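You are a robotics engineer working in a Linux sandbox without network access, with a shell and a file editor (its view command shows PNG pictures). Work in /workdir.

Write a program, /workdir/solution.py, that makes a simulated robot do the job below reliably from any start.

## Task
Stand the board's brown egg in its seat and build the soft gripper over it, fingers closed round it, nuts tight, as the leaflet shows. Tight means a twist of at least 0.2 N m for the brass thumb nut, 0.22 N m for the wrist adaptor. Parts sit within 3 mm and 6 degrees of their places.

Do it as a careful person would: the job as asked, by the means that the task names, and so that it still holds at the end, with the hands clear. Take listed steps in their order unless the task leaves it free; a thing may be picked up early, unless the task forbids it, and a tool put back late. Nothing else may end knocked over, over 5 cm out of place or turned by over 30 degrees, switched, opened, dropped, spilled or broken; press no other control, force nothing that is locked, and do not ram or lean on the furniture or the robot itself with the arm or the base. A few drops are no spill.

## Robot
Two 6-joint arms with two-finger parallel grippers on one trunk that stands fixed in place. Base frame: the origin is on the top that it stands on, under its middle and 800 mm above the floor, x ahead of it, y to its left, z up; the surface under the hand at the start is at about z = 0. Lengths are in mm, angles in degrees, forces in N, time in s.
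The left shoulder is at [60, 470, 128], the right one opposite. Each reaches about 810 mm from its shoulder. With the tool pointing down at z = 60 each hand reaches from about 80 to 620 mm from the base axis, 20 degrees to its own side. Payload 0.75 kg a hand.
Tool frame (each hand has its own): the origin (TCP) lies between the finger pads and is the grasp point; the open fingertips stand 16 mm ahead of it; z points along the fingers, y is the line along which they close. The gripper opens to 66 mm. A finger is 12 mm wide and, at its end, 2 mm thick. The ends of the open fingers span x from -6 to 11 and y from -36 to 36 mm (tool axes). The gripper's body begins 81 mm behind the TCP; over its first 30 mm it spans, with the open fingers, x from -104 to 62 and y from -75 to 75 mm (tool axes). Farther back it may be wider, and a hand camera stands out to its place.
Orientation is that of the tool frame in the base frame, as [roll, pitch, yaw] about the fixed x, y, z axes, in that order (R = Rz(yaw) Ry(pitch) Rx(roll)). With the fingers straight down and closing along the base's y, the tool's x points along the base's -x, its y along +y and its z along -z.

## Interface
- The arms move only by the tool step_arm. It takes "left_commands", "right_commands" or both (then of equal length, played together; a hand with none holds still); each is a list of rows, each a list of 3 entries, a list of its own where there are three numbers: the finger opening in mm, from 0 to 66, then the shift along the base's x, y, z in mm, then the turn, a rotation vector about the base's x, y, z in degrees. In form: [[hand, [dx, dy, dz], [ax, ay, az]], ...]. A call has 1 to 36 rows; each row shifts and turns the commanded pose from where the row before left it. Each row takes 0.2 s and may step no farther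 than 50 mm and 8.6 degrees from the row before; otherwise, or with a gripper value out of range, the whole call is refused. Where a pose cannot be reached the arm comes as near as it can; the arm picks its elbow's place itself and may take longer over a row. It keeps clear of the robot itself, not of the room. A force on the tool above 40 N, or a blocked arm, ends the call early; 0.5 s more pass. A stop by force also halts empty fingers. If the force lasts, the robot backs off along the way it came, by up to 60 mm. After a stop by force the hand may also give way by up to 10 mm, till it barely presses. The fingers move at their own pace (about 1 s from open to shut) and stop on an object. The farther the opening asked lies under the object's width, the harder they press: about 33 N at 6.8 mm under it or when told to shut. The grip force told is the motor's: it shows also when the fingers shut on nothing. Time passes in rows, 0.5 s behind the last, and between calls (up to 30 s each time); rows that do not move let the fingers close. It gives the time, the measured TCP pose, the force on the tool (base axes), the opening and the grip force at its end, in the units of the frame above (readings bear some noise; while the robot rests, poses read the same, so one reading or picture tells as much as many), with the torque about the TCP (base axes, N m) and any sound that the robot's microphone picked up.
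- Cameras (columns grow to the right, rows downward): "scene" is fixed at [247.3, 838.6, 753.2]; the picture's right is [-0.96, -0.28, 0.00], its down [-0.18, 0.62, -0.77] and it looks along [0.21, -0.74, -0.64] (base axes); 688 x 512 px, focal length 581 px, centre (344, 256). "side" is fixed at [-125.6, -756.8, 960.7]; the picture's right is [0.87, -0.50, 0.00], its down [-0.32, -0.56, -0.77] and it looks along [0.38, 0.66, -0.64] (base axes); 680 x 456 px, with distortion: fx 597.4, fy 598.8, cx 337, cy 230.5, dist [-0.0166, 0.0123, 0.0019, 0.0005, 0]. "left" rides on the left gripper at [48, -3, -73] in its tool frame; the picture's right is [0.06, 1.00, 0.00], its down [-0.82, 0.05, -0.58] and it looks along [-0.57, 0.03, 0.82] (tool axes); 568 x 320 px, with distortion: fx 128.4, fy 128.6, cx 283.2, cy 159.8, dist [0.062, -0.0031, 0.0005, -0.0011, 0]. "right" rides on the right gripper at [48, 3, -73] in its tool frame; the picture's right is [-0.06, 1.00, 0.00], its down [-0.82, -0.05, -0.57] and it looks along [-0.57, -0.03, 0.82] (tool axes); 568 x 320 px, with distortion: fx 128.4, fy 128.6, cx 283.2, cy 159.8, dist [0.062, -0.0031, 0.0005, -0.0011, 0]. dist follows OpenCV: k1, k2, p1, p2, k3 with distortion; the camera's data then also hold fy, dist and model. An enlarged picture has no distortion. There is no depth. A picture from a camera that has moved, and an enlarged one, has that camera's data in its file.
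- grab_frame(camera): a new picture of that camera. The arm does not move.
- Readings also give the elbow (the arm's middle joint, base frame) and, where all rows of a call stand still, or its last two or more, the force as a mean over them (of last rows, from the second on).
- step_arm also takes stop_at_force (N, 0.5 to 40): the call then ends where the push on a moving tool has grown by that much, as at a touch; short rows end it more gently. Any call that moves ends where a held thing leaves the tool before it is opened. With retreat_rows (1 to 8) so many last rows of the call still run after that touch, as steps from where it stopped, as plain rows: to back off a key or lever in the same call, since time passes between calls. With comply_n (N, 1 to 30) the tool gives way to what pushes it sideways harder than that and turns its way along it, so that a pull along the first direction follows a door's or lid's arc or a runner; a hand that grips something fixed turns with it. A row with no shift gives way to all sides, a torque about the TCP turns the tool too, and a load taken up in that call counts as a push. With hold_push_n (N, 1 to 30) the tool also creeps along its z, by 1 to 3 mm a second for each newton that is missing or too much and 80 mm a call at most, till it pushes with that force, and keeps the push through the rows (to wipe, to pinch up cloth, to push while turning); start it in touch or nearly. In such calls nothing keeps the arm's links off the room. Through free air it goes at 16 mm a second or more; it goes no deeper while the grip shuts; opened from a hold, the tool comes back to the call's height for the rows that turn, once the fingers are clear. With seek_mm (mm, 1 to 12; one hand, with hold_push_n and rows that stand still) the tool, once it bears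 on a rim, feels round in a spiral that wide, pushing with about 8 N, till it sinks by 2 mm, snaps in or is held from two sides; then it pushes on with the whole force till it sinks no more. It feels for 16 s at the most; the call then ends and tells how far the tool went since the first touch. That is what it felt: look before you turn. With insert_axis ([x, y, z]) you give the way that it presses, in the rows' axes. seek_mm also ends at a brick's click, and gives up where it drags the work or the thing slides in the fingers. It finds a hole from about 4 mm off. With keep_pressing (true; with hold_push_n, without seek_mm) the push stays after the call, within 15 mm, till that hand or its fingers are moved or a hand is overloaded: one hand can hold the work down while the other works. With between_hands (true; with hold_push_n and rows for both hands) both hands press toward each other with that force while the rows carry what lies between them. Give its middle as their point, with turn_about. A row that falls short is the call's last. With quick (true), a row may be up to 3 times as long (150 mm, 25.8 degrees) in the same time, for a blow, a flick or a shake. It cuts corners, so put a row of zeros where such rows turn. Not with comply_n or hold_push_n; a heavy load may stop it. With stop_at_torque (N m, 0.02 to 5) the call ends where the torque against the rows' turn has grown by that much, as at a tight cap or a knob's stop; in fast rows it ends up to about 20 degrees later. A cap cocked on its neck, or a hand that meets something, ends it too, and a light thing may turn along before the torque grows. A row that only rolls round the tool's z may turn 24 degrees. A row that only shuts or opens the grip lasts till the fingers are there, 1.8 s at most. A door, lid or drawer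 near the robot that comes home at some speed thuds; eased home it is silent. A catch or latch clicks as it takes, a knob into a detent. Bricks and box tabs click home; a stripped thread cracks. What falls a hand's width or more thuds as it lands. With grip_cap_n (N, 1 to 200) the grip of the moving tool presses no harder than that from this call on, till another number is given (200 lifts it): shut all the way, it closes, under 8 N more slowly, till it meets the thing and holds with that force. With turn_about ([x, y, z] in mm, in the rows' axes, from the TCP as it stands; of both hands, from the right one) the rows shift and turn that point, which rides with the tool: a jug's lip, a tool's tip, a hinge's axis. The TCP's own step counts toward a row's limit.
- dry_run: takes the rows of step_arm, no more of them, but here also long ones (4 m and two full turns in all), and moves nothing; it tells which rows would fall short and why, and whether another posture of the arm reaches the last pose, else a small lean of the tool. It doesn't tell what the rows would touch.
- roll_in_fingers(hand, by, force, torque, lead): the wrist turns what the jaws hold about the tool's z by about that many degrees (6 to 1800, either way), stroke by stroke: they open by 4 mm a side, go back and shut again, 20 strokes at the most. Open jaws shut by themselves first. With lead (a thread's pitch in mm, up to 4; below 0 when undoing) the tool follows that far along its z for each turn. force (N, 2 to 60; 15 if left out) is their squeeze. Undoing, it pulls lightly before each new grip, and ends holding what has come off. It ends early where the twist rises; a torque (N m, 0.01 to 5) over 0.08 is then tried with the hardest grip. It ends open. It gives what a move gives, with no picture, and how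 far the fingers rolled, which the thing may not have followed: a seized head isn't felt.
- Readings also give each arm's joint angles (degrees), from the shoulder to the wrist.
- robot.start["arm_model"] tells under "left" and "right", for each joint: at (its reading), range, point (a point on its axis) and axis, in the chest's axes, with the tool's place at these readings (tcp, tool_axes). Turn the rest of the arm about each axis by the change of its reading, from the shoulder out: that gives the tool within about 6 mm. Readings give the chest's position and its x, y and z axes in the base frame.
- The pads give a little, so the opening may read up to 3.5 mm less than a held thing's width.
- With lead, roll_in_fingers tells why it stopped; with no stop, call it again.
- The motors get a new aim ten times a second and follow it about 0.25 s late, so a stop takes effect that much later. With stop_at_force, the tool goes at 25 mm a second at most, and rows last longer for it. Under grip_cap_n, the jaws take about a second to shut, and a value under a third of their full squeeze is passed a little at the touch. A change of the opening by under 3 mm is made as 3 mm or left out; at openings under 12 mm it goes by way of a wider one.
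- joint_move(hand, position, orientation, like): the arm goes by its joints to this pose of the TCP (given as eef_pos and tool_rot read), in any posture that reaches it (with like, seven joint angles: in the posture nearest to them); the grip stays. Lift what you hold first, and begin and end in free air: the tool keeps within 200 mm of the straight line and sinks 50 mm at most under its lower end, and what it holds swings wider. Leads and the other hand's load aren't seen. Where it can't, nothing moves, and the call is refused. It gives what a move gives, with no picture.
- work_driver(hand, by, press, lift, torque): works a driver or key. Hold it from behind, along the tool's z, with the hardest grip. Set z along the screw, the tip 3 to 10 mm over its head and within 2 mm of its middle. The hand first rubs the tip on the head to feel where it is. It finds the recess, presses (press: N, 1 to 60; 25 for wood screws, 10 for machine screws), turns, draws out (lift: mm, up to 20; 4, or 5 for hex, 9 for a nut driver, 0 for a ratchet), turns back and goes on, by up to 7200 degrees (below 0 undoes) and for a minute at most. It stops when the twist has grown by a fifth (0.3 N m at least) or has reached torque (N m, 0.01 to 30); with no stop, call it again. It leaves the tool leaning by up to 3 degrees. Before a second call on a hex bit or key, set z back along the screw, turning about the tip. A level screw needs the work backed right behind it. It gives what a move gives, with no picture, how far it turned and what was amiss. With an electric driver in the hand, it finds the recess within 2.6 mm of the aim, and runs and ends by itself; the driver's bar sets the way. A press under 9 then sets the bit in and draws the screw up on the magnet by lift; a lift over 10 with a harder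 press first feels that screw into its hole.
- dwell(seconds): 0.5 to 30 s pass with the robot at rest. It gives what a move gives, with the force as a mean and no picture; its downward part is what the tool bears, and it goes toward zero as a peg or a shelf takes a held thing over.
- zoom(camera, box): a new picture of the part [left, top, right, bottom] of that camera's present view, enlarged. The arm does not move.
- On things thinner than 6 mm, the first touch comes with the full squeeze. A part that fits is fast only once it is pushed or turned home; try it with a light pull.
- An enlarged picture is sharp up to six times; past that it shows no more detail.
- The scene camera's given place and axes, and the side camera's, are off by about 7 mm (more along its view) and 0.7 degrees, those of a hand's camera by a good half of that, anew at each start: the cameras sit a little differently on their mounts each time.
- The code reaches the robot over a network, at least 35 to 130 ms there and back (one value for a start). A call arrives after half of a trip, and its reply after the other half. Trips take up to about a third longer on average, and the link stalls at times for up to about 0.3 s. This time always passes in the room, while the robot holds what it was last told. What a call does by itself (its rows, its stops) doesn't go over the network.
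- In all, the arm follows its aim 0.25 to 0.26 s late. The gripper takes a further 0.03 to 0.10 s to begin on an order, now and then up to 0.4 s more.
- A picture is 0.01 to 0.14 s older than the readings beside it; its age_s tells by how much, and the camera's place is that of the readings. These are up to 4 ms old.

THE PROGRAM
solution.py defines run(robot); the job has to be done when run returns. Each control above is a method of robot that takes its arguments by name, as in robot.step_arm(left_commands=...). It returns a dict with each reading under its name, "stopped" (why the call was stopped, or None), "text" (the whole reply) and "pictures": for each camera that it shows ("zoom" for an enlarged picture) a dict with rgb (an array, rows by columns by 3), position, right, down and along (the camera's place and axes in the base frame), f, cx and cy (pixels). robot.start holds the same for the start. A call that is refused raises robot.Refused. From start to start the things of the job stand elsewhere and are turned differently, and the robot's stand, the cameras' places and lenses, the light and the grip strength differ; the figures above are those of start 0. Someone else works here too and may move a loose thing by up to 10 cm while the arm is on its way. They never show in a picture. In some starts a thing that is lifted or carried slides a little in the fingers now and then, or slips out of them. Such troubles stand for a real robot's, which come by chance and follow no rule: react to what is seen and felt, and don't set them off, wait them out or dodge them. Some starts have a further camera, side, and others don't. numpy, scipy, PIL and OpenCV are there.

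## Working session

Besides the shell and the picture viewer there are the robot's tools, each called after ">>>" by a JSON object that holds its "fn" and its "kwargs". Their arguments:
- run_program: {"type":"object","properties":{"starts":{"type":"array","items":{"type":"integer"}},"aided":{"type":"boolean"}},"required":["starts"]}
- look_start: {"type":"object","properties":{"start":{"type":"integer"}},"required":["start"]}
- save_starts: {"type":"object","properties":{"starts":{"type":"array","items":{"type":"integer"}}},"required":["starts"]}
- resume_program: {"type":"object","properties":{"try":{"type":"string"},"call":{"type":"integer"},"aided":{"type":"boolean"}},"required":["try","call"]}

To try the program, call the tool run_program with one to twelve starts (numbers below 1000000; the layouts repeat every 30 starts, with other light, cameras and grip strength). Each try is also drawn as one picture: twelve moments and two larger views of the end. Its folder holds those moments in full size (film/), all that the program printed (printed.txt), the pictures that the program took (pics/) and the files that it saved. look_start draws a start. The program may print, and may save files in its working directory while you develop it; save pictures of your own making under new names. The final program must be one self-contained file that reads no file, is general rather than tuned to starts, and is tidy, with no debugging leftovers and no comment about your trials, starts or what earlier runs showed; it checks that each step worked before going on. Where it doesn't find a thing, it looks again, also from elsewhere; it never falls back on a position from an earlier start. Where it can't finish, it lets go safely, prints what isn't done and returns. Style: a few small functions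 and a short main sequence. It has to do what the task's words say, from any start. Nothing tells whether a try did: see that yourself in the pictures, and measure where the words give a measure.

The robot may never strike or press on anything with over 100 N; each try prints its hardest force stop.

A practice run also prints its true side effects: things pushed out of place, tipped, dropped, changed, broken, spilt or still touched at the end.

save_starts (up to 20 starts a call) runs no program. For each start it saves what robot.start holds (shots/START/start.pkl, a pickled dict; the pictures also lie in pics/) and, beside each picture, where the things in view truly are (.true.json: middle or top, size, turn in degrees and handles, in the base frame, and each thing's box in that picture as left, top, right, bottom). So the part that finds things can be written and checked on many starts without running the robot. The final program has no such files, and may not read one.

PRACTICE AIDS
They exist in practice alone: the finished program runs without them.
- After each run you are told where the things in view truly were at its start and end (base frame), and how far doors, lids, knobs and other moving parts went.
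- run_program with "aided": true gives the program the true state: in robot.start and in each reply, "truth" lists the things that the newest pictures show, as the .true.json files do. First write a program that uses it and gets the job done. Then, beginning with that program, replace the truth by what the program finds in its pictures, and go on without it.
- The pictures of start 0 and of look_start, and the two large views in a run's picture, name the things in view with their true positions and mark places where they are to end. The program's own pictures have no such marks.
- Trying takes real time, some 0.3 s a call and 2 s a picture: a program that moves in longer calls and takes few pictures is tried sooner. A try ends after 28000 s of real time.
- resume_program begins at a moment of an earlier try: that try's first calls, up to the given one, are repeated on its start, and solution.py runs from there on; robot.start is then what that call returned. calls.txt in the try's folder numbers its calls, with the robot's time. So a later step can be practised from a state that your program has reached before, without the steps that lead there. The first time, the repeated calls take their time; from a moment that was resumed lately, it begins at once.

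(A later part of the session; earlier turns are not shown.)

```bash
cd /workdir; ls; wc -l src/*; cat src/i_handling.py
```

```text
build.py
dev
lay.py
pics
runs
sheet.py
shots
solution.py
src
src_0
src_1
src_2
src_3
src_4
src_5
src_6
start0
   134 src/a_geometry.py
   245 src/b_shapes.py
   258 src/c_vision.py
    86 src/d_belief.py
   255 src/e_arm.py
    96 src/f_space.py
   275 src/g_cell.py
   221 src/h_parts.py
   597 src/i_handling.py
   149 src/j_job.py
  2316 total
# ---------------------------------------------------------------------------------------------- handling

RACK_WAY = pose(at=np.array([(-46, 0, 2), (0, 0, 2), (0, 0, 0)]))
STEP, SNUG, TIGHT = 7.5, .22, .44
BACKS = np.array([0, 8, 20, 35, 50, 75, 100, 130])


class Site(namedtuple('Site', 'base way')):
    """A place for a part, as the last of a way of poses in the frame of a thing."""

    def world(self):
        return self.base.world() @ self.way

    def axis(self):
        """The direction of the way's last stretch."""
        return unit(np.diff(self.world()[-2:, :3, 3], axis=0)[0])

    def tolerance(self):
        return np.r_[.4 + .8 * abs(self.axis() @ self.world()[-1, :3, :3]), 1.5, 1.5, 2]

    def matching(self, part):
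        """The same site, turned as nearly like the part as its symmetry allows."""
        offsets = twist(inv(self.world()[-1] @ part.kind.symmetry) @ part.world())
        return Site(self.base, self.way @ part.kind.symmetry[norm(offsets[:, 3:], axis=1).argmin()])

    def gap(self, part):
        return move(self.matching(part).world()[-1], part.shape.middle) - part.centre()

    def shortfall(self, part):
        return self.gap(part) @ self.axis()

    def misfit(self, part):
        """How far a part is from this place, in mm and in degrees."""
        offset = inv(self.matching(part).world()[-1]) @ part.world()
        return norm(self.gap(part)), angle(offset[:3, 2], Z) if part.kind.round else norm(twist(offset)[3:])

    def holds(self, part):
        """Whether a part has gone so far in that it stays."""
        aside = norm(np.cross(self.gap(part), self.axis()))
        return -9 < self.shortfall(part) < part.kind.caught and aside < 4 and self.misfit(part)[1] < 20


def backed(tools, distance):
    """Tool poses drawn back between the fingers' own line and straight up."""
    y, z = tools[..., :3, 1], tools[..., :3, 2]
    return frame(np.eye(3), np.multiply.outer(distance, unit(Z - y * y[..., 2:] - z))) @ tools


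def standoffs(arm, tools, clearance, least, slack=0):
    """From how far back the tool poses are best approached, and at what cost. A cramped standoff costs more."""
    backs, costs, tight = np.zeros(len(tools)), np.full(len(tools), np.inf), np.zeros(len(tools))
    left = np.arange(len(tools))
    for back in BACKS:
        q = arm.joints(backed(tools[left], back))
        play = leeway(q) + slack / 3
        left, play, room = left[play > 1], play[play > 1], clearance(q[play > 1]) + slack
        left, play, room = (values[room > .3 + .03 * back] for values in (left, play, room))
        tight[left] = np.maximum(tight[left], (2 + .1 * back) / (room + .5) + 8 / (play + 2))
        free = (room > 15) & (back >= least)
        cost = tight[left] + back / 100 + np.where(free, 0, 10 if back >= 20 else np.inf)
        backs[left[cost < costs[left]]] = back
        costs[left], left = np.minimum(costs[left], cost), left[~free]
    return backs, costs


def reach(cell, arm, part, T, tools, opening, slack=0):
    """Standoffs and costs of these poses of the tool round the part, if that lay at T."""
    found, usable = np.full((2, len(tools)), np.inf), tools[:, 2, 2] < .3
    clearance = cell.clearance(arm, opening, [part], [(part.shape, T)], laden=False)
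    found[:, usable] = standoffs(arm, tools[usable], clearance, 50, slack)
    return found


def way_costs(cell, arm, part, way, grips, opening, slack=0, turns=None):
    """The costs of turns and grips for a part that is led along a way of poses, and taken or let go at the last."""
    held = combine(part.kind.symmetry if turns is None else turns, grips)
    costs = reach(cell, arm, part, way[-1], way[-1] @ held, opening, slack)[1]
    clearance = cell.clearance(arm, part.kind.width, [part], laden=False)
    for T in way[:-1]:
        costs[np.isfinite(costs)] += .5 * standoffs(arm, T @ held[np.isfinite(costs)], clearance, 0, slack)[1]
    return costs.reshape(-1, len(grips))


def rack_sites(cell, part):
    """The free slots of the rack, for a finger that faces either way."""
    others = [inv(cell.board.world()) @ other.world() for other in cell.parts if other is not part]
    return [Site(cell.board, RACK_WAY @ pose((0, 0, yaw), (x - yaw / 25, y, 122)))
            for x, y in RACK_SLOTS if all(norm(T[:3, 3] - (x, y, 122)) > 25 for T in others) for yaw in (0, 180)]


def board_sites(cell, part, turns):
    """Sites on free stretches of the board, for a part in any of these turns."""
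    spots = move(cell.board.world(), grid(rect(-95, 130, -270, 280), 15, 9))
    others = np.vstack([move(t.world(), t.shape.points) for t in cell.things() if t is not part])
    room = norm(spots[:, None, :2] - others[others[:, 2] > BOARD_TOP + 3, :2], axis=2).min(1) - part.kind.size
    room[cell.hidden(spots, spots.mean(0) + 9000 * Z, [part])] = -1
    turns = turns @ pose(at=-part.shape.middle)
    turns = along(Z, BOARD_TOP - move(turns, part.kind.shape.points)[..., 2].min(1)) @ turns
    worth, places = np.minimum(room, 60) - .03 * norm(spots - part.centre(), axis=1) - 99 * (room < 8), []
    while len(places) < len(turns) or len(places) < 5 * len(turns) and worth.max() > -30:
        best = spots[worth.argmax()]
        places += list(pose(at=best * (1, 1, 0)) @ turns)
        worth[norm(spots - best, axis=1) < 110] = -999
    return [Site(cell.board, inv(cell.board.world()) @ along(Z, [12, 0]) @ T) for T in places]


def resting_sites(cell, part):
    """Sites where a part would lie still, to be taken up anew."""
    if part.kind.shape is FINGER:
        return rack_sites(cell, part)
    lying = about(Z, np.arange(0, 360, 45)) @ about(Y, 90)
    return board_sites(cell, part, np.r_[pose()[None], lying] if part.kind.round else about(Z, np.arange(0, 120, 20)))


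def way_in(cell, part, site):
    """The poses that lead to where a part is, in its own frame: along its slot or pin if it is in one.

    A finger that hangs askew in the rack is set straight on the way.
    """
    for other in [site] + rack_sites(cell, part) * (part.kind.shape is FINGER):
        way, (off, askew) = other.world()[:, :3, 3], other.misfit(part)
        if off < min(norm(way[0] - way[-1]) + 15, 30) and (other is site or askew < 90):
            end = part.world() if other is site or askew < 6 else other.world()[-1]
            return np.r_[inv(part.world()) @ pose(at=way[:-1] - way[-1]) @ end, [pose()]]
    return pose()[None]


def plans(cell, part, site):
    """Ever more painstaking plans: the cost, the arm and grip to take a part with, and the site to take it to next.

    In the second it may be put down on the way. In the third the fingers may open less, and close on it askew.
    In the fourth they reach less far round it.
    """
    def costs(way, opening, turns):
        return np.array([way_costs(cell, arm, part, way, grips, opening, 0, turns) for arm in cell.arms])

    def best():
        own = kind.costs + 2 * grips[:, 2, 2] + 5 + 2 * cell.whim(2, len(grips))
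        table = np.array([first.min(1)] + ends)
        hops = (table[:, None] + table + own).reshape(len(table), len(table), -1)
        total, after = dijkstra(hops.min(2), indices=1, return_predecessors=True)
        after = max(after[0], 1)
        side, k = divmod(hops[0, after].argmin(), len(grips))
        return total[0], cell.arms[side], turns[first[side, :, k].argmin()] @ grips[k], sites[after - 1], part

    kind, start, turns, grips = part.kind, part.world() @ way_in(cell, part, site), part.kind.symmetry, part.kind.grips
    first, sites, ends = costs(start, kind.gape, turns), [site], [costs(site.world(), kind.ajar, turns).min(1)]
    yield best()
    sites += resting_sites(cell, part)
    ends += [costs(other.world(), kind.gape, turns[::1 + kind.round]).min(1) + 2 * part.hops for other in sites[1:]]
    yield best()
    turns = pivot(kind.waist * Z, ASKEW) if kind.round else turns
    for penalty in (0, 10):
        first = costs(start, kind.ajar, turns) + 20 * norm(turns[:, 2:3, :2], axis=2) + penalty
        yield best()
        grips = pose(at=grips[:, :3, 2] * (-2.5, -2.5, 0)) @ grips


def easiest(cell, parts, site):
    """The plan for the part that is easiest to bring to a site."""
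    options = []
    for enough, more in zip((16, 19, 35, np.inf), zip(*[plans(cell, part, site) for part in parts])):
        options += more
        best = min(options, key=lambda option: option[0])
        if best[0] < enough:
            return best[1:]
    raise Setback(f'no hand gets at the {parts[0].kind.name}')


def opening_for(cell, arm, part, tool):
    """The fingers open well clear of a part if there is room for that."""
    roomy = cell.clearance(arm, part.kind.gape, [part], laden=False)(arm.joints(tool)) > .3
    return part.kind.gape if roomy else part.kind.ajar


def approach(cell, part, arm, grip, fast=False, opening=None):
    """Brings the open fingers round a part, at this pose of the tool in the part's frame. A loose part must show."""
    planned = part.world() @ grip
    opening = opening or opening_for(cell, arm, part, planned)
    back = reach(cell, arm, part, part.world(), planned[None], opening, 1)[0, 0] or 20
    arm.set_jaws(opening)
    cell.go(arm, arm.joints(backed(planned, back)))
    stops = [back] + [stop for stop in (45, 18) if stop < back - 15] + [0]
    for stop, after in zip(stops, stops[1:]):
        view = cell.look(arm, part.centre(), part.kind.size + 14)
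        if cell.observe(part, view, .53, NUDGED) is False and not fast:
            raise Setback(f'the {part.kind.name} is not where it was')
        if cell.clearance(arm, opening, [part])(arm.joints(part.world() @ grip)) < -3:
            raise Setback(f'there is no room round the {part.kind.name}')
        arm.glide(inv(grip), *backed(part.world() @ grip, [stop, after]) @ inv(grip))
    return back


def pinch(part, arm, grip, tolerance=(1, 1, 1, 2, 2, 2)):
    """Shuts the fingers on a part. Gives the lag of the joints before that."""
    arm.settle(inv(grip), part.world(), np.array(tolerance), 5)
    if norm(arm.error(pose(at=PINCH), part.world() @ grip @ pose(at=PINCH))[:3]) > 5:
        raise Setback(f'the hand does not get round the {part.kind.name}')
    lag, arm.girth = arm.lag, part.kind.girth(grip)
    arm.set_jaws(0, part.kind.squeeze)
    if not arm.gripping() or arm.width > arm.girth + 2 + part.kind.width * abs(grip[2, 1]):
        raise Setback(f'the fingers missed the {part.kind.name}')
    return lag


def pick(cell, part, arm, grip):
    """Takes hold of a part. Tells how far to draw back with it."""
    part.sure, part.rescues = False, 0
    back = approach(cell, part, arm, grip)
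    pinch(part, arm, grip)
    cell.belief.adopt(part, arm)
    askew = abs(grip[2, 1]) * norm(grip[:2, 1])
    part.local[1, 3] -= move(part.local, move(grip, PINCH))[1]
    arm.load, part.sure = cell.belief.reset(part, part.drift(1) + part.kind.doubt(0, 50 * askew)), True
    return back


def draw_out(cell, arm, site, back=40):
    """Takes the held part out of where it lies."""
    part = arm.load
    way = part.world() @ way_in(cell, part, site)[::-1]
    for start, goal in zip(way, way[1:]):
        arm.glide(part.local, start, goal, 8)
    arm.glide(pose(), arm.world(), backed(arm.world(), back), 20)
    check_load(cell, arm)


def check_load(cell, arm, view=None):
    """Sees how the held part lies in the fingers. Soft parts are squashed between them."""
    part, kind = arm.load, arm.load.kind
    if kind.soft:
        share = (arm.width + .3 + min(kind.squeeze / 33, 1)) / arm.girth
        part.shape = Squashed(kind.shape, part.local[1, :3], np.clip(share, .7, 1))
    view = view or cell.snap(arm.camera, part.centre(), kind.size + 10)
    if not arm.gripping() or cell.observe(part, view, .5, (.2, 2, 5)) is False and part.sure:
        part.sure = False
        raise Setback(f'the {kind.name} has slipped')


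def bring(cell, arm, site):
    """Carries the held part to the last stretch of a site's way. Gives the site, turned to suit the hand."""
    part, grip = arm.load, inv(arm.load.local)
    costs = way_costs(cell, arm, part, site.world(), grip[None], part.kind.ajar, slack=3)
    if np.isinf(costs.min()):
        raise Setback(f'the {part.kind.name} lies wrongly in the fingers')
    site = Site(site.base, site.way @ part.kind.symmetry[costs.argmin()])
    tool = site.world()[0] @ grip
    back = standoffs(arm, tool[None], cell.clearance(arm), 20 * (len(site.way) < 3), 3)[0][0]
    back = back or 60 * (len(site.way) < 3)
    cell.go(arm, arm.joints(backed(tool, back)))
    for k in range(2):
        cell.bearings(cell.snap(arm.camera))
        watch(cell, arm, site)
        way = site.world() @ inv(part.local)
        way = np.r_[backed(way[0], [back, 15, 0] if len(way) < 3 else [back, 0]), way[1:-1]] @ part.local
        arm.glide(part.local, *way[k:k + 2])
    return site


def watch(cell, arm, site, camera=None):
    """Looks at the held part and at the place that it is to go to. Tells whether that place was seen."""
    part = arm.load
    ends = np.array([part.centre(), move(site.world()[-1], part.shape.middle)])
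    view = cell.snap(camera or arm.camera, ends.mean(0), norm(ends[0] - ends[1]) / 2 + part.kind.size + 8)
    if camera is None:
        check_load(cell, arm, view)
        return cell.review(view, site.base)
    return cell.review(view, site.base) and cell.observe(part, view, .62)


def let_go(cell, arm, part):
    """Opens the fingers, and draws them back without brushing the part."""
    tool = arm.world()
    arm.set_jaws(opening_for(cell, arm, part, tool))
    arm.glide(pose(), tool, backed(tool, 6), 3.5)
    back = standoffs(arm, tool[None], cell.clearance(arm, without=[part]), 50, 3)[0][0] or 30
    arm.glide(pose(), *backed(tool, [6, back]), 15)


def release(cell, arm, parent):
    """Leaves the held part on a thing."""
    part, arm.load = arm.load, None
    part.shape, part.sure = part.kind.shape, False
    cell.belief.adopt(part, parent)
    cell.belief.jolt(part, 2)
    let_go(cell, arm, part)


def put_down(cell, arm, site):
    """Leaves the held part at a resting site. A squashed finger must swell first, or it would fall through the rack."""
    part, site, racked = arm.load, bring(cell, arm, site), len(site.way) == len(RACK_WAY)
    goal = pose(at=2 * racked * Z) @ site.world()[-1]
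    arm.glide(part.local, part.world(), pose(at=2 * Z) @ goal, 6)
    arm.settle(part.local, goal, np.array([1, 1 - racked / 2, .7, 2, 2, 2]), 3 + 3 * racked)
    if racked:
        arm.set_jaws(0, 4)
    release(cell, arm, site.base)
    part.sure, part.hops = racked, part.hops + 1


def fetch(cell, part, site):
    """Brings a part to a site, with as many changes of grip as that needs. Gives the arm, and the site as turned."""
    for _ in range(4):
        inside, (arm, grip, stop, _) = site.holds(part), easiest(cell, [part], site)
        back = pick(cell, part, arm, grip)
        if inside and stop is site:
            return arm, site.matching(part)
        draw_out(cell, arm, site, back)
        if stop is site:
            return arm, bring(cell, arm, site)
        put_down(cell, arm, stop)
        if not part.sure:
            confirm(cell, part)
    raise Setback(f'the {part.kind.name} does not come into a useful grip')


def unload(cell, arm, site):
    """Empties a hand after a setback. The part is put down, unless it is in its site or won't come away."""
    part = arm.load
    arm.set_jaws(0)
    if arm.width < 1.5:
        arm.load = None
        return strike_off(cell, part)
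    part.rescues += 1
    if part.sure and site.holds(part) or part.rescues > 2:
        return release(cell, arm, site.base)
    part.sure, arm.girth = part.sure and arm.gripping(), min(arm.girth, arm.width + 2)
    draw_out(cell, arm, site)
    hanging = board_sites(cell, part, about(Z, np.arange(0, 360, 45)) @ about(Y, 180) @ frame(part.local[:3, :3], 0 * Z))
    lifted = [[Site(other.base, along(Z, lift) @ other.way) for other in hanging] for lift in (0, 5, 12, 25)]
    for sites in [resting_sites(cell, part) * part.sure] + lifted:
        costs = [way_costs(cell, arm, part, other.world(), inv(part.local)[None], part.kind.gape).min() + cell.whim()
                 for other in sites]
        if np.isfinite(costs).any():
            return put_down(cell, arm, sites[np.argmin(costs)])
    raise Setback(f'there is no room for the {part.kind.name}')


# ---------------------------------------------------------------------------------------------- fitting

def align(cell, arm, site):
    """Looks and corrects till the held part stands exactly before the last stretch of its way."""
    for k in range(3):
        if not watch(cell, arm, site):
            cell.bearings(cell.snap(arm.camera))
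        for camera in cell.fixed:
            watch(cell, arm, site, camera)
        if k and abs(arm.error(arm.load.local, site.world()[-2]) / site.tolerance()).max() < 1.3:
            return
        arm.settle(arm.load.local, site.world()[-2], site.tolerance())


def enter(arm, site, depth=5.5, gate=0):
    """Feeds the held part forward, keeping it on its line. Tells whether it got that deep.

    If it strays from the line before it is through the gate, it goes back to start again.
    """
    start, axis, aim = site.world()[-2], site.axis(), 0
    for _ in range(12 + 3 * gate):
        error = arm.error(arm.load.local, start)
        sunk, astray = error[:3] @ (axis @ start[:3, :3]), abs(error[2]) > 1 and aim < gate + 1
        if gate and astray:
            aim = -.5
        elif sunk > depth:
            return True
        else:
            aim = min(max(aim, sunk) + 1.5, sunk + np.clip((4 - arm.bearing(axis)) / 2, -1, 3.5))
        arm.correct(arm.load.local, pose(at=aim * axis) @ start, site.tolerance())
    return False


def insert(cell, arm, site, forces=(3,)):
    """Pushes the held part home ever harder, or till it snaps in. It feels for the opening if it bears on a rim."""
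    part, snaps = arm.load, arm.snaps
    for _ in range(3):
        if not site.holds(part):
            align(cell, arm, site)
            if not enter(arm, site):
                arm.feel(site.axis(), 3, 3)
        for force in forces:
            if arm.snaps == snaps:
                arm.press(site.axis(), min(force + 2 * min(cell.mishaps, 3), 30))
        arm.ease(site.axis())
        cell.belief.jolt(site.base)
        watch(cell, arm, site)
        if site.holds(part):
            return
        arm.glide(part.local, part.world(), site.world()[-2], 5)
    raise Setback(f'the {part.kind.name} does not go home')


def nestle(cell, arm, site):
    """Stands the egg in its seat."""
    align(cell, arm, site)
    for share in (.4, .7, 1):
        arm.correct(arm.load.local, site.world()[0] @ along(Z, -10 * share), site.tolerance())
    arm.press(-Z, 2)


def slide(cell, arm, site):
    """Slides a finger into its slot. The stand gives way to a push, so only the pictures tell how it goes."""
    part = arm.load
    for height in (0, .8, -.8, 1.5, -1.5):
        if not site.holds(part):
            mouth = Site(site.base, site.way @ along(Z, height))
            align(cell, arm, mouth)
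            enter(arm, mouth, 7, 4)
        left, stalls = site.shortfall(part), 0
        while stalls < 2:
            for stride in np.linspace(0, min(left + 1, 8), 3)[1:]:
                arm.correct(part.local, site.world()[-1] @ along(X, left - stride), site.tolerance())
            cell.belief.jolt(site.base, 3)
            for camera in cell.fixed + [None]:
                watch(cell, arm, site, camera)
            before, left = left, site.shortfall(part)
            if left < 1:
                return
            stalls += before - left < stride / 3
        if left < 2.5:
            return
        arm.glide(part.local, part.world(), site.world()[-2], 5)
        cell.belief.jolt(site.base, 3)
    raise Setback('the finger does not go into its slot')


def best_stroke(cell, arm, part):
    """The best clockwise stroke of a hand round a threaded part: its worth, and the grips along it."""
    clearance, options = cell.clearance(arm, part.kind.gape, [part]), []
    for lean in (0, -10, 10, -17, 17, -24, 24, -32, 32, -40, 40):
        grip = pose((0, 180 - lean, 0), (part.kind.waist + 1) * Z) @ pose(at=(not lean) * 2 * X - PINCH)
        grips = about(Z, -np.arange(0, 720, STEP)) @ grip
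        q = arm.joints(part.world() @ grips)
        good = (leeway(q) > 3) & (clearance(q) > 3) & (abs(q - np.roll(q, 1, 0)).max(1) < 25)
        run = 0
        for k in range(len(q)):
            run = min(run + 1, 41) * good[k]
            options.append(((run - 1) / (1 + (lean / 17) ** 2), grips[k + 1 - run:k + 1]))
    return max(options, key=lambda option: option[0])


def wind(arm, held, axis, degrees, **options):
    """Turns a frame held by the hand clockwise about the z of another, and leads it onto that axis."""
    start = inv(axis) @ arm.world() @ held
    shares = np.linspace(0, 1, round(degrees / STEP) + 1)[1:]
    off = np.r_[start[:2, 3], .3 + degrees / 330, twist(swing(Z, start[:3, 2]))[3:]]
    path = axis @ untwist(-np.outer(shares, off)) @ pivot(start[:3, 3], about(Z, -degrees * shares)) @ start
    return arm.send(arm.joints(path @ inv(held)), **options)


def tighten(arm, axis):
    """Turns on in small steps till the twist is well over what is asked, friction and all. Gives its peak."""
    twists = [0]
    while len(twists) < 12 and max(twists) < TIGHT:
        turned_on = arm.joints(axis @ about(Z, -2) @ inv(axis) @ arm.world())
        arm.follow(np.array([arm.q, turned_on]), np.array([arm.lag, arm.lag]))
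        twists.append(arm.torque[2])
        if len(twists) > 4 and max(twists[-2:]) < max(SNUG, max(twists) - .08):
            break
    return max(twists)


def regrip(cell, arm, part, grips):
    """Opens the fingers, turns them back well above what lies under the part, and shuts them on it again."""
    arm.set_jaws(part.kind.gape)
    way = grips[:effort(arm.q, arm.joints(part.world() @ grips)).argmin() + 1:2][::-1]
    lifts = np.minimum(3.5 * np.arange(len(way))[::-1], 7)
    arm.send(arm.joints(part.world() @ along(Z, lifts) @ way), rest=1, quick=True)
    view, before = cell.snap(arm.camera, part.centre(), 50), part.world()
    if not (cell.review(view) or cell.regain()) or norm((part.world() - before)[:3, 3]) > 7:
        raise Setback('the stand has moved')
    part.local = part.local @ about(Z, twist(inv(part.world()) @ before)[5])
    cell.observe(part, view, .55)
    arm.lag, arm.moored = pinch(part, arm, grips[0], (1.3, 1.3, 2, 3, 3, 5)), True


def stroke(arm, part, home, steps, longest):
    """Turns a part on by so many steps, some at a time, and draws it toward home. Gives the twist at the end."""
    axis = part.world()
    held = inv(arm.world()) @ axis
    axis[:2, 3] += np.clip((home - axis)[:2, 3] / 3, -1, 1)
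    for share in np.array_split(range(steps), steps // longest + 1):
        stopped = wind(arm, held, axis, STEP * len(share), stop_at_torque=.1)
        if not arm.gripping():
            raise Setback(f'the fingers have slipped off the {part.kind.name}')
        part.local = part.local @ along(Z, -1.1 * STEP * len(share) / 360)
        peak = tighten(arm, axis) if stopped or arm.torque[2] > SNUG else 0
        if peak > SNUG + .03:
            break
    return peak


def screw(cell, part, site):
    """Runs a threaded part down to its place and tightens it. The stand may turn along at the end."""
    cell.belief.reset(part, spread(.3, .3, 1.5, 1, 1, 0))
    (_, grips), arm = max([(best_stroke(cell, arm, part), arm) for arm in cell.arms], key=lambda o: o[0][0])
    steps, home, peak, enough = len(grips) - 1, inv(cell.board.world()) @ part.world(), 0, TIGHT - .06
    k = standoffs(arm, part.world() @ grips, cell.clearance(arm, part.kind.gape), 50)[1].argmin()
    approach(cell, part, arm, grips[k], fast=True)
    for _ in range(600 // steps):
        regrip(cell, arm, part, grips)
        if peak > SNUG + .03:
            peak, enough = tighten(arm, part.world()), enough - .02
        else:
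            peak = stroke(arm, part, cell.board.world() @ home, steps, 13 if site.shortfall(part) > 2 else 6)
        cell.belief.loosen(part, spread(.1, .1, .4, .2, .2, 0))
        cell.belief.jolt(part.parent, .6)
        if peak > SNUG + .03:
            cell.belief.loosen(cell.stand, loose(inv(cell.stand.world()) @ part.world(), (1, 1, 0), (0, 0, 5)))
        if peak > enough:
            return let_go(cell, arm, part)
    raise Setback(f'the {part.kind.name} does not get tight')


def tamp(cell, part, site):
    """Presses a part down evenly, with a fingertip on either side of its middle."""
    (grips, _), = pinches([17 * Z], range(-30, 31, 10), 0, range(0, 360, 30))
    costs = [reach(cell, arm, part, part.world(), part.world() @ grips, part.kind.gape)[1] for arm in cell.arms]
    side, k = divmod(np.argmin(costs + 8 * grips[:, 2, 2] + cell.whim(len(grips))), len(grips))
    arm = cell.arms[side]
    approach(cell, part, arm, grips[k], fast=True)
    for force in (3, 14 + 4 * min(cell.mishaps, 3)):
        arm.press(site.axis(), force)
    arm.ease(site.axis())
    cell.belief.jolt(part, 2)
    let_go(cell, arm, part)


# -------------------------------------------------------------------------------------- minding the egg

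EGG_SEATED, EGG_PIVOT, SHOULDER_HEIGHT, SHOULDER_RADIUS = 31.7 * Z, 24 * Z, 41, 17.9


def upright(egg):
    """The pose that the egg has when it is rolled upright in its seat."""
    T = egg.world()
    return pivot(move(T, EGG_PIVOT), swing(T[:3, 2], egg.parent.world()[:3, 2])) @ T


def leans(cell, egg, limit):
    """Whether the egg leans by more than a limit. It is looked at from as many sides as it takes to tell."""
    egg.local[:3, 3] += EGG_SEATED + EGG_PIVOT - move(egg.local, EGG_PIVOT)
    cell.belief.reset(egg, loose(EGG_PIVOT, .6, (5, 5, 0)))
    views = []
    for camera in cell.fixed + [None] * 3:
        centre = move(egg.world(), 36 * Z)
        views.append(cell.snap(camera, centre, 100) if camera else cell.examine(centre, 50, views, [egg], (40, 52, 64)))
        cell.review(views[-1])
        cell.observe(egg, views[-1], .6)
        tilt, doubt = angle(egg.local[:3, 2], Z), np.linalg.eigvalsh(cell.belief.doubt(egg, egg.parent)[3:5, 3:5])[1] ** .5
        if doubt < 1.1 or tilt + 1.5 * doubt < limit:
            break
    return tilt > limit


def cradles(opening):
    """Tool poses, in the frame of an egg, with which the two fingertips just touch its shoulder from one side."""
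    touch = pose(at=(-np.sqrt(SHOULDER_RADIUS ** 2 - opening ** 2 / 4), 0, SHOULDER_HEIGHT))
    corners = np.array([pose(at=(-9, 0, -15.25)), about(Z, 180) @ pose(at=(.8, 0, -15.25))])
    return combine(combine(THREEFOLD, touch @ about(Y, np.arange(85, 126, 5))), corners)


def nudge(cell, egg, past):
    """Nudges the egg from the side toward which it leans to a little past upright, and holds it till it has settled."""
    options = []
    for arm, opening in product(cell.arms, (28, 31, 34)):
        tools = cell.stand.world() @ pose(at=EGG_SEATED) @ cradles(opening)
        room = cell.clearance(arm, opening, [egg])
        costs = standoffs(arm, tools @ along(Z, -8), room, 50)[1] + 6 / room(arm.joints(tools)).clip(1e-3, 6)
        aside = angle(tools[:, :3, 2] * (1, 1, 0), egg.world()[:3, 2] * (-1, -1, 0))
        costs += (aside - np.degrees(np.arcsin(opening / 2 / SHOULDER_RADIUS)) + 5).clip(0) / 1.5 + opening / 3
        costs += 99 * (leeway(arm.joints(tools)) < 1) + cell.whim(len(costs))
        options.append((costs.min(), arm, opening, tools[costs.argmin()]))
    cost, arm, opening, tool = min(options, key=lambda option: option[0])
    if cost > 70:
        raise Setback('no hand gets at the egg')
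    grip = inv(upright(egg)) @ tool
    back = approach(cell, egg, arm, inv(egg.world()) @ tool @ along(Z, -8), True, opening)
    cell.observe(egg, cell.look(arm, egg.centre(), 45), .6)
    goal, ready = pose(at=past) @ upright(egg), upright(egg) @ grip @ along(Z, -8)
    arm.glide(inv(grip), ready @ inv(grip), goal, 2.5)
    arm.settle(pose(at=PINCH), goal @ grip @ pose(at=PINCH), np.array([.5, .4, .4, 2, 2, 2]), 6)
    arm.read(cell.robot.dwell(seconds=12))
    egg.local = inv(egg.parent.world()) @ upright(egg)
    arm.glide(pose(), goal @ grip, ready, 3)
    arm.glide(pose(), ready, backed(ready, back), 12)



def right_egg(cell, egg):
    """The egg creeps in its seat while the stand is worked on. It is nudged back, farther each time it still leans."""
    past = np.zeros(3)
    for _ in range(4):
        if not leans(cell, egg, 4 + .4 * min(cell.mishaps, 3)):
            return
        past -= egg.world()[:3, 2] * (4, 4, 0)
        nudge(cell, egg, past)
    raise Setback('the egg still leans')
```

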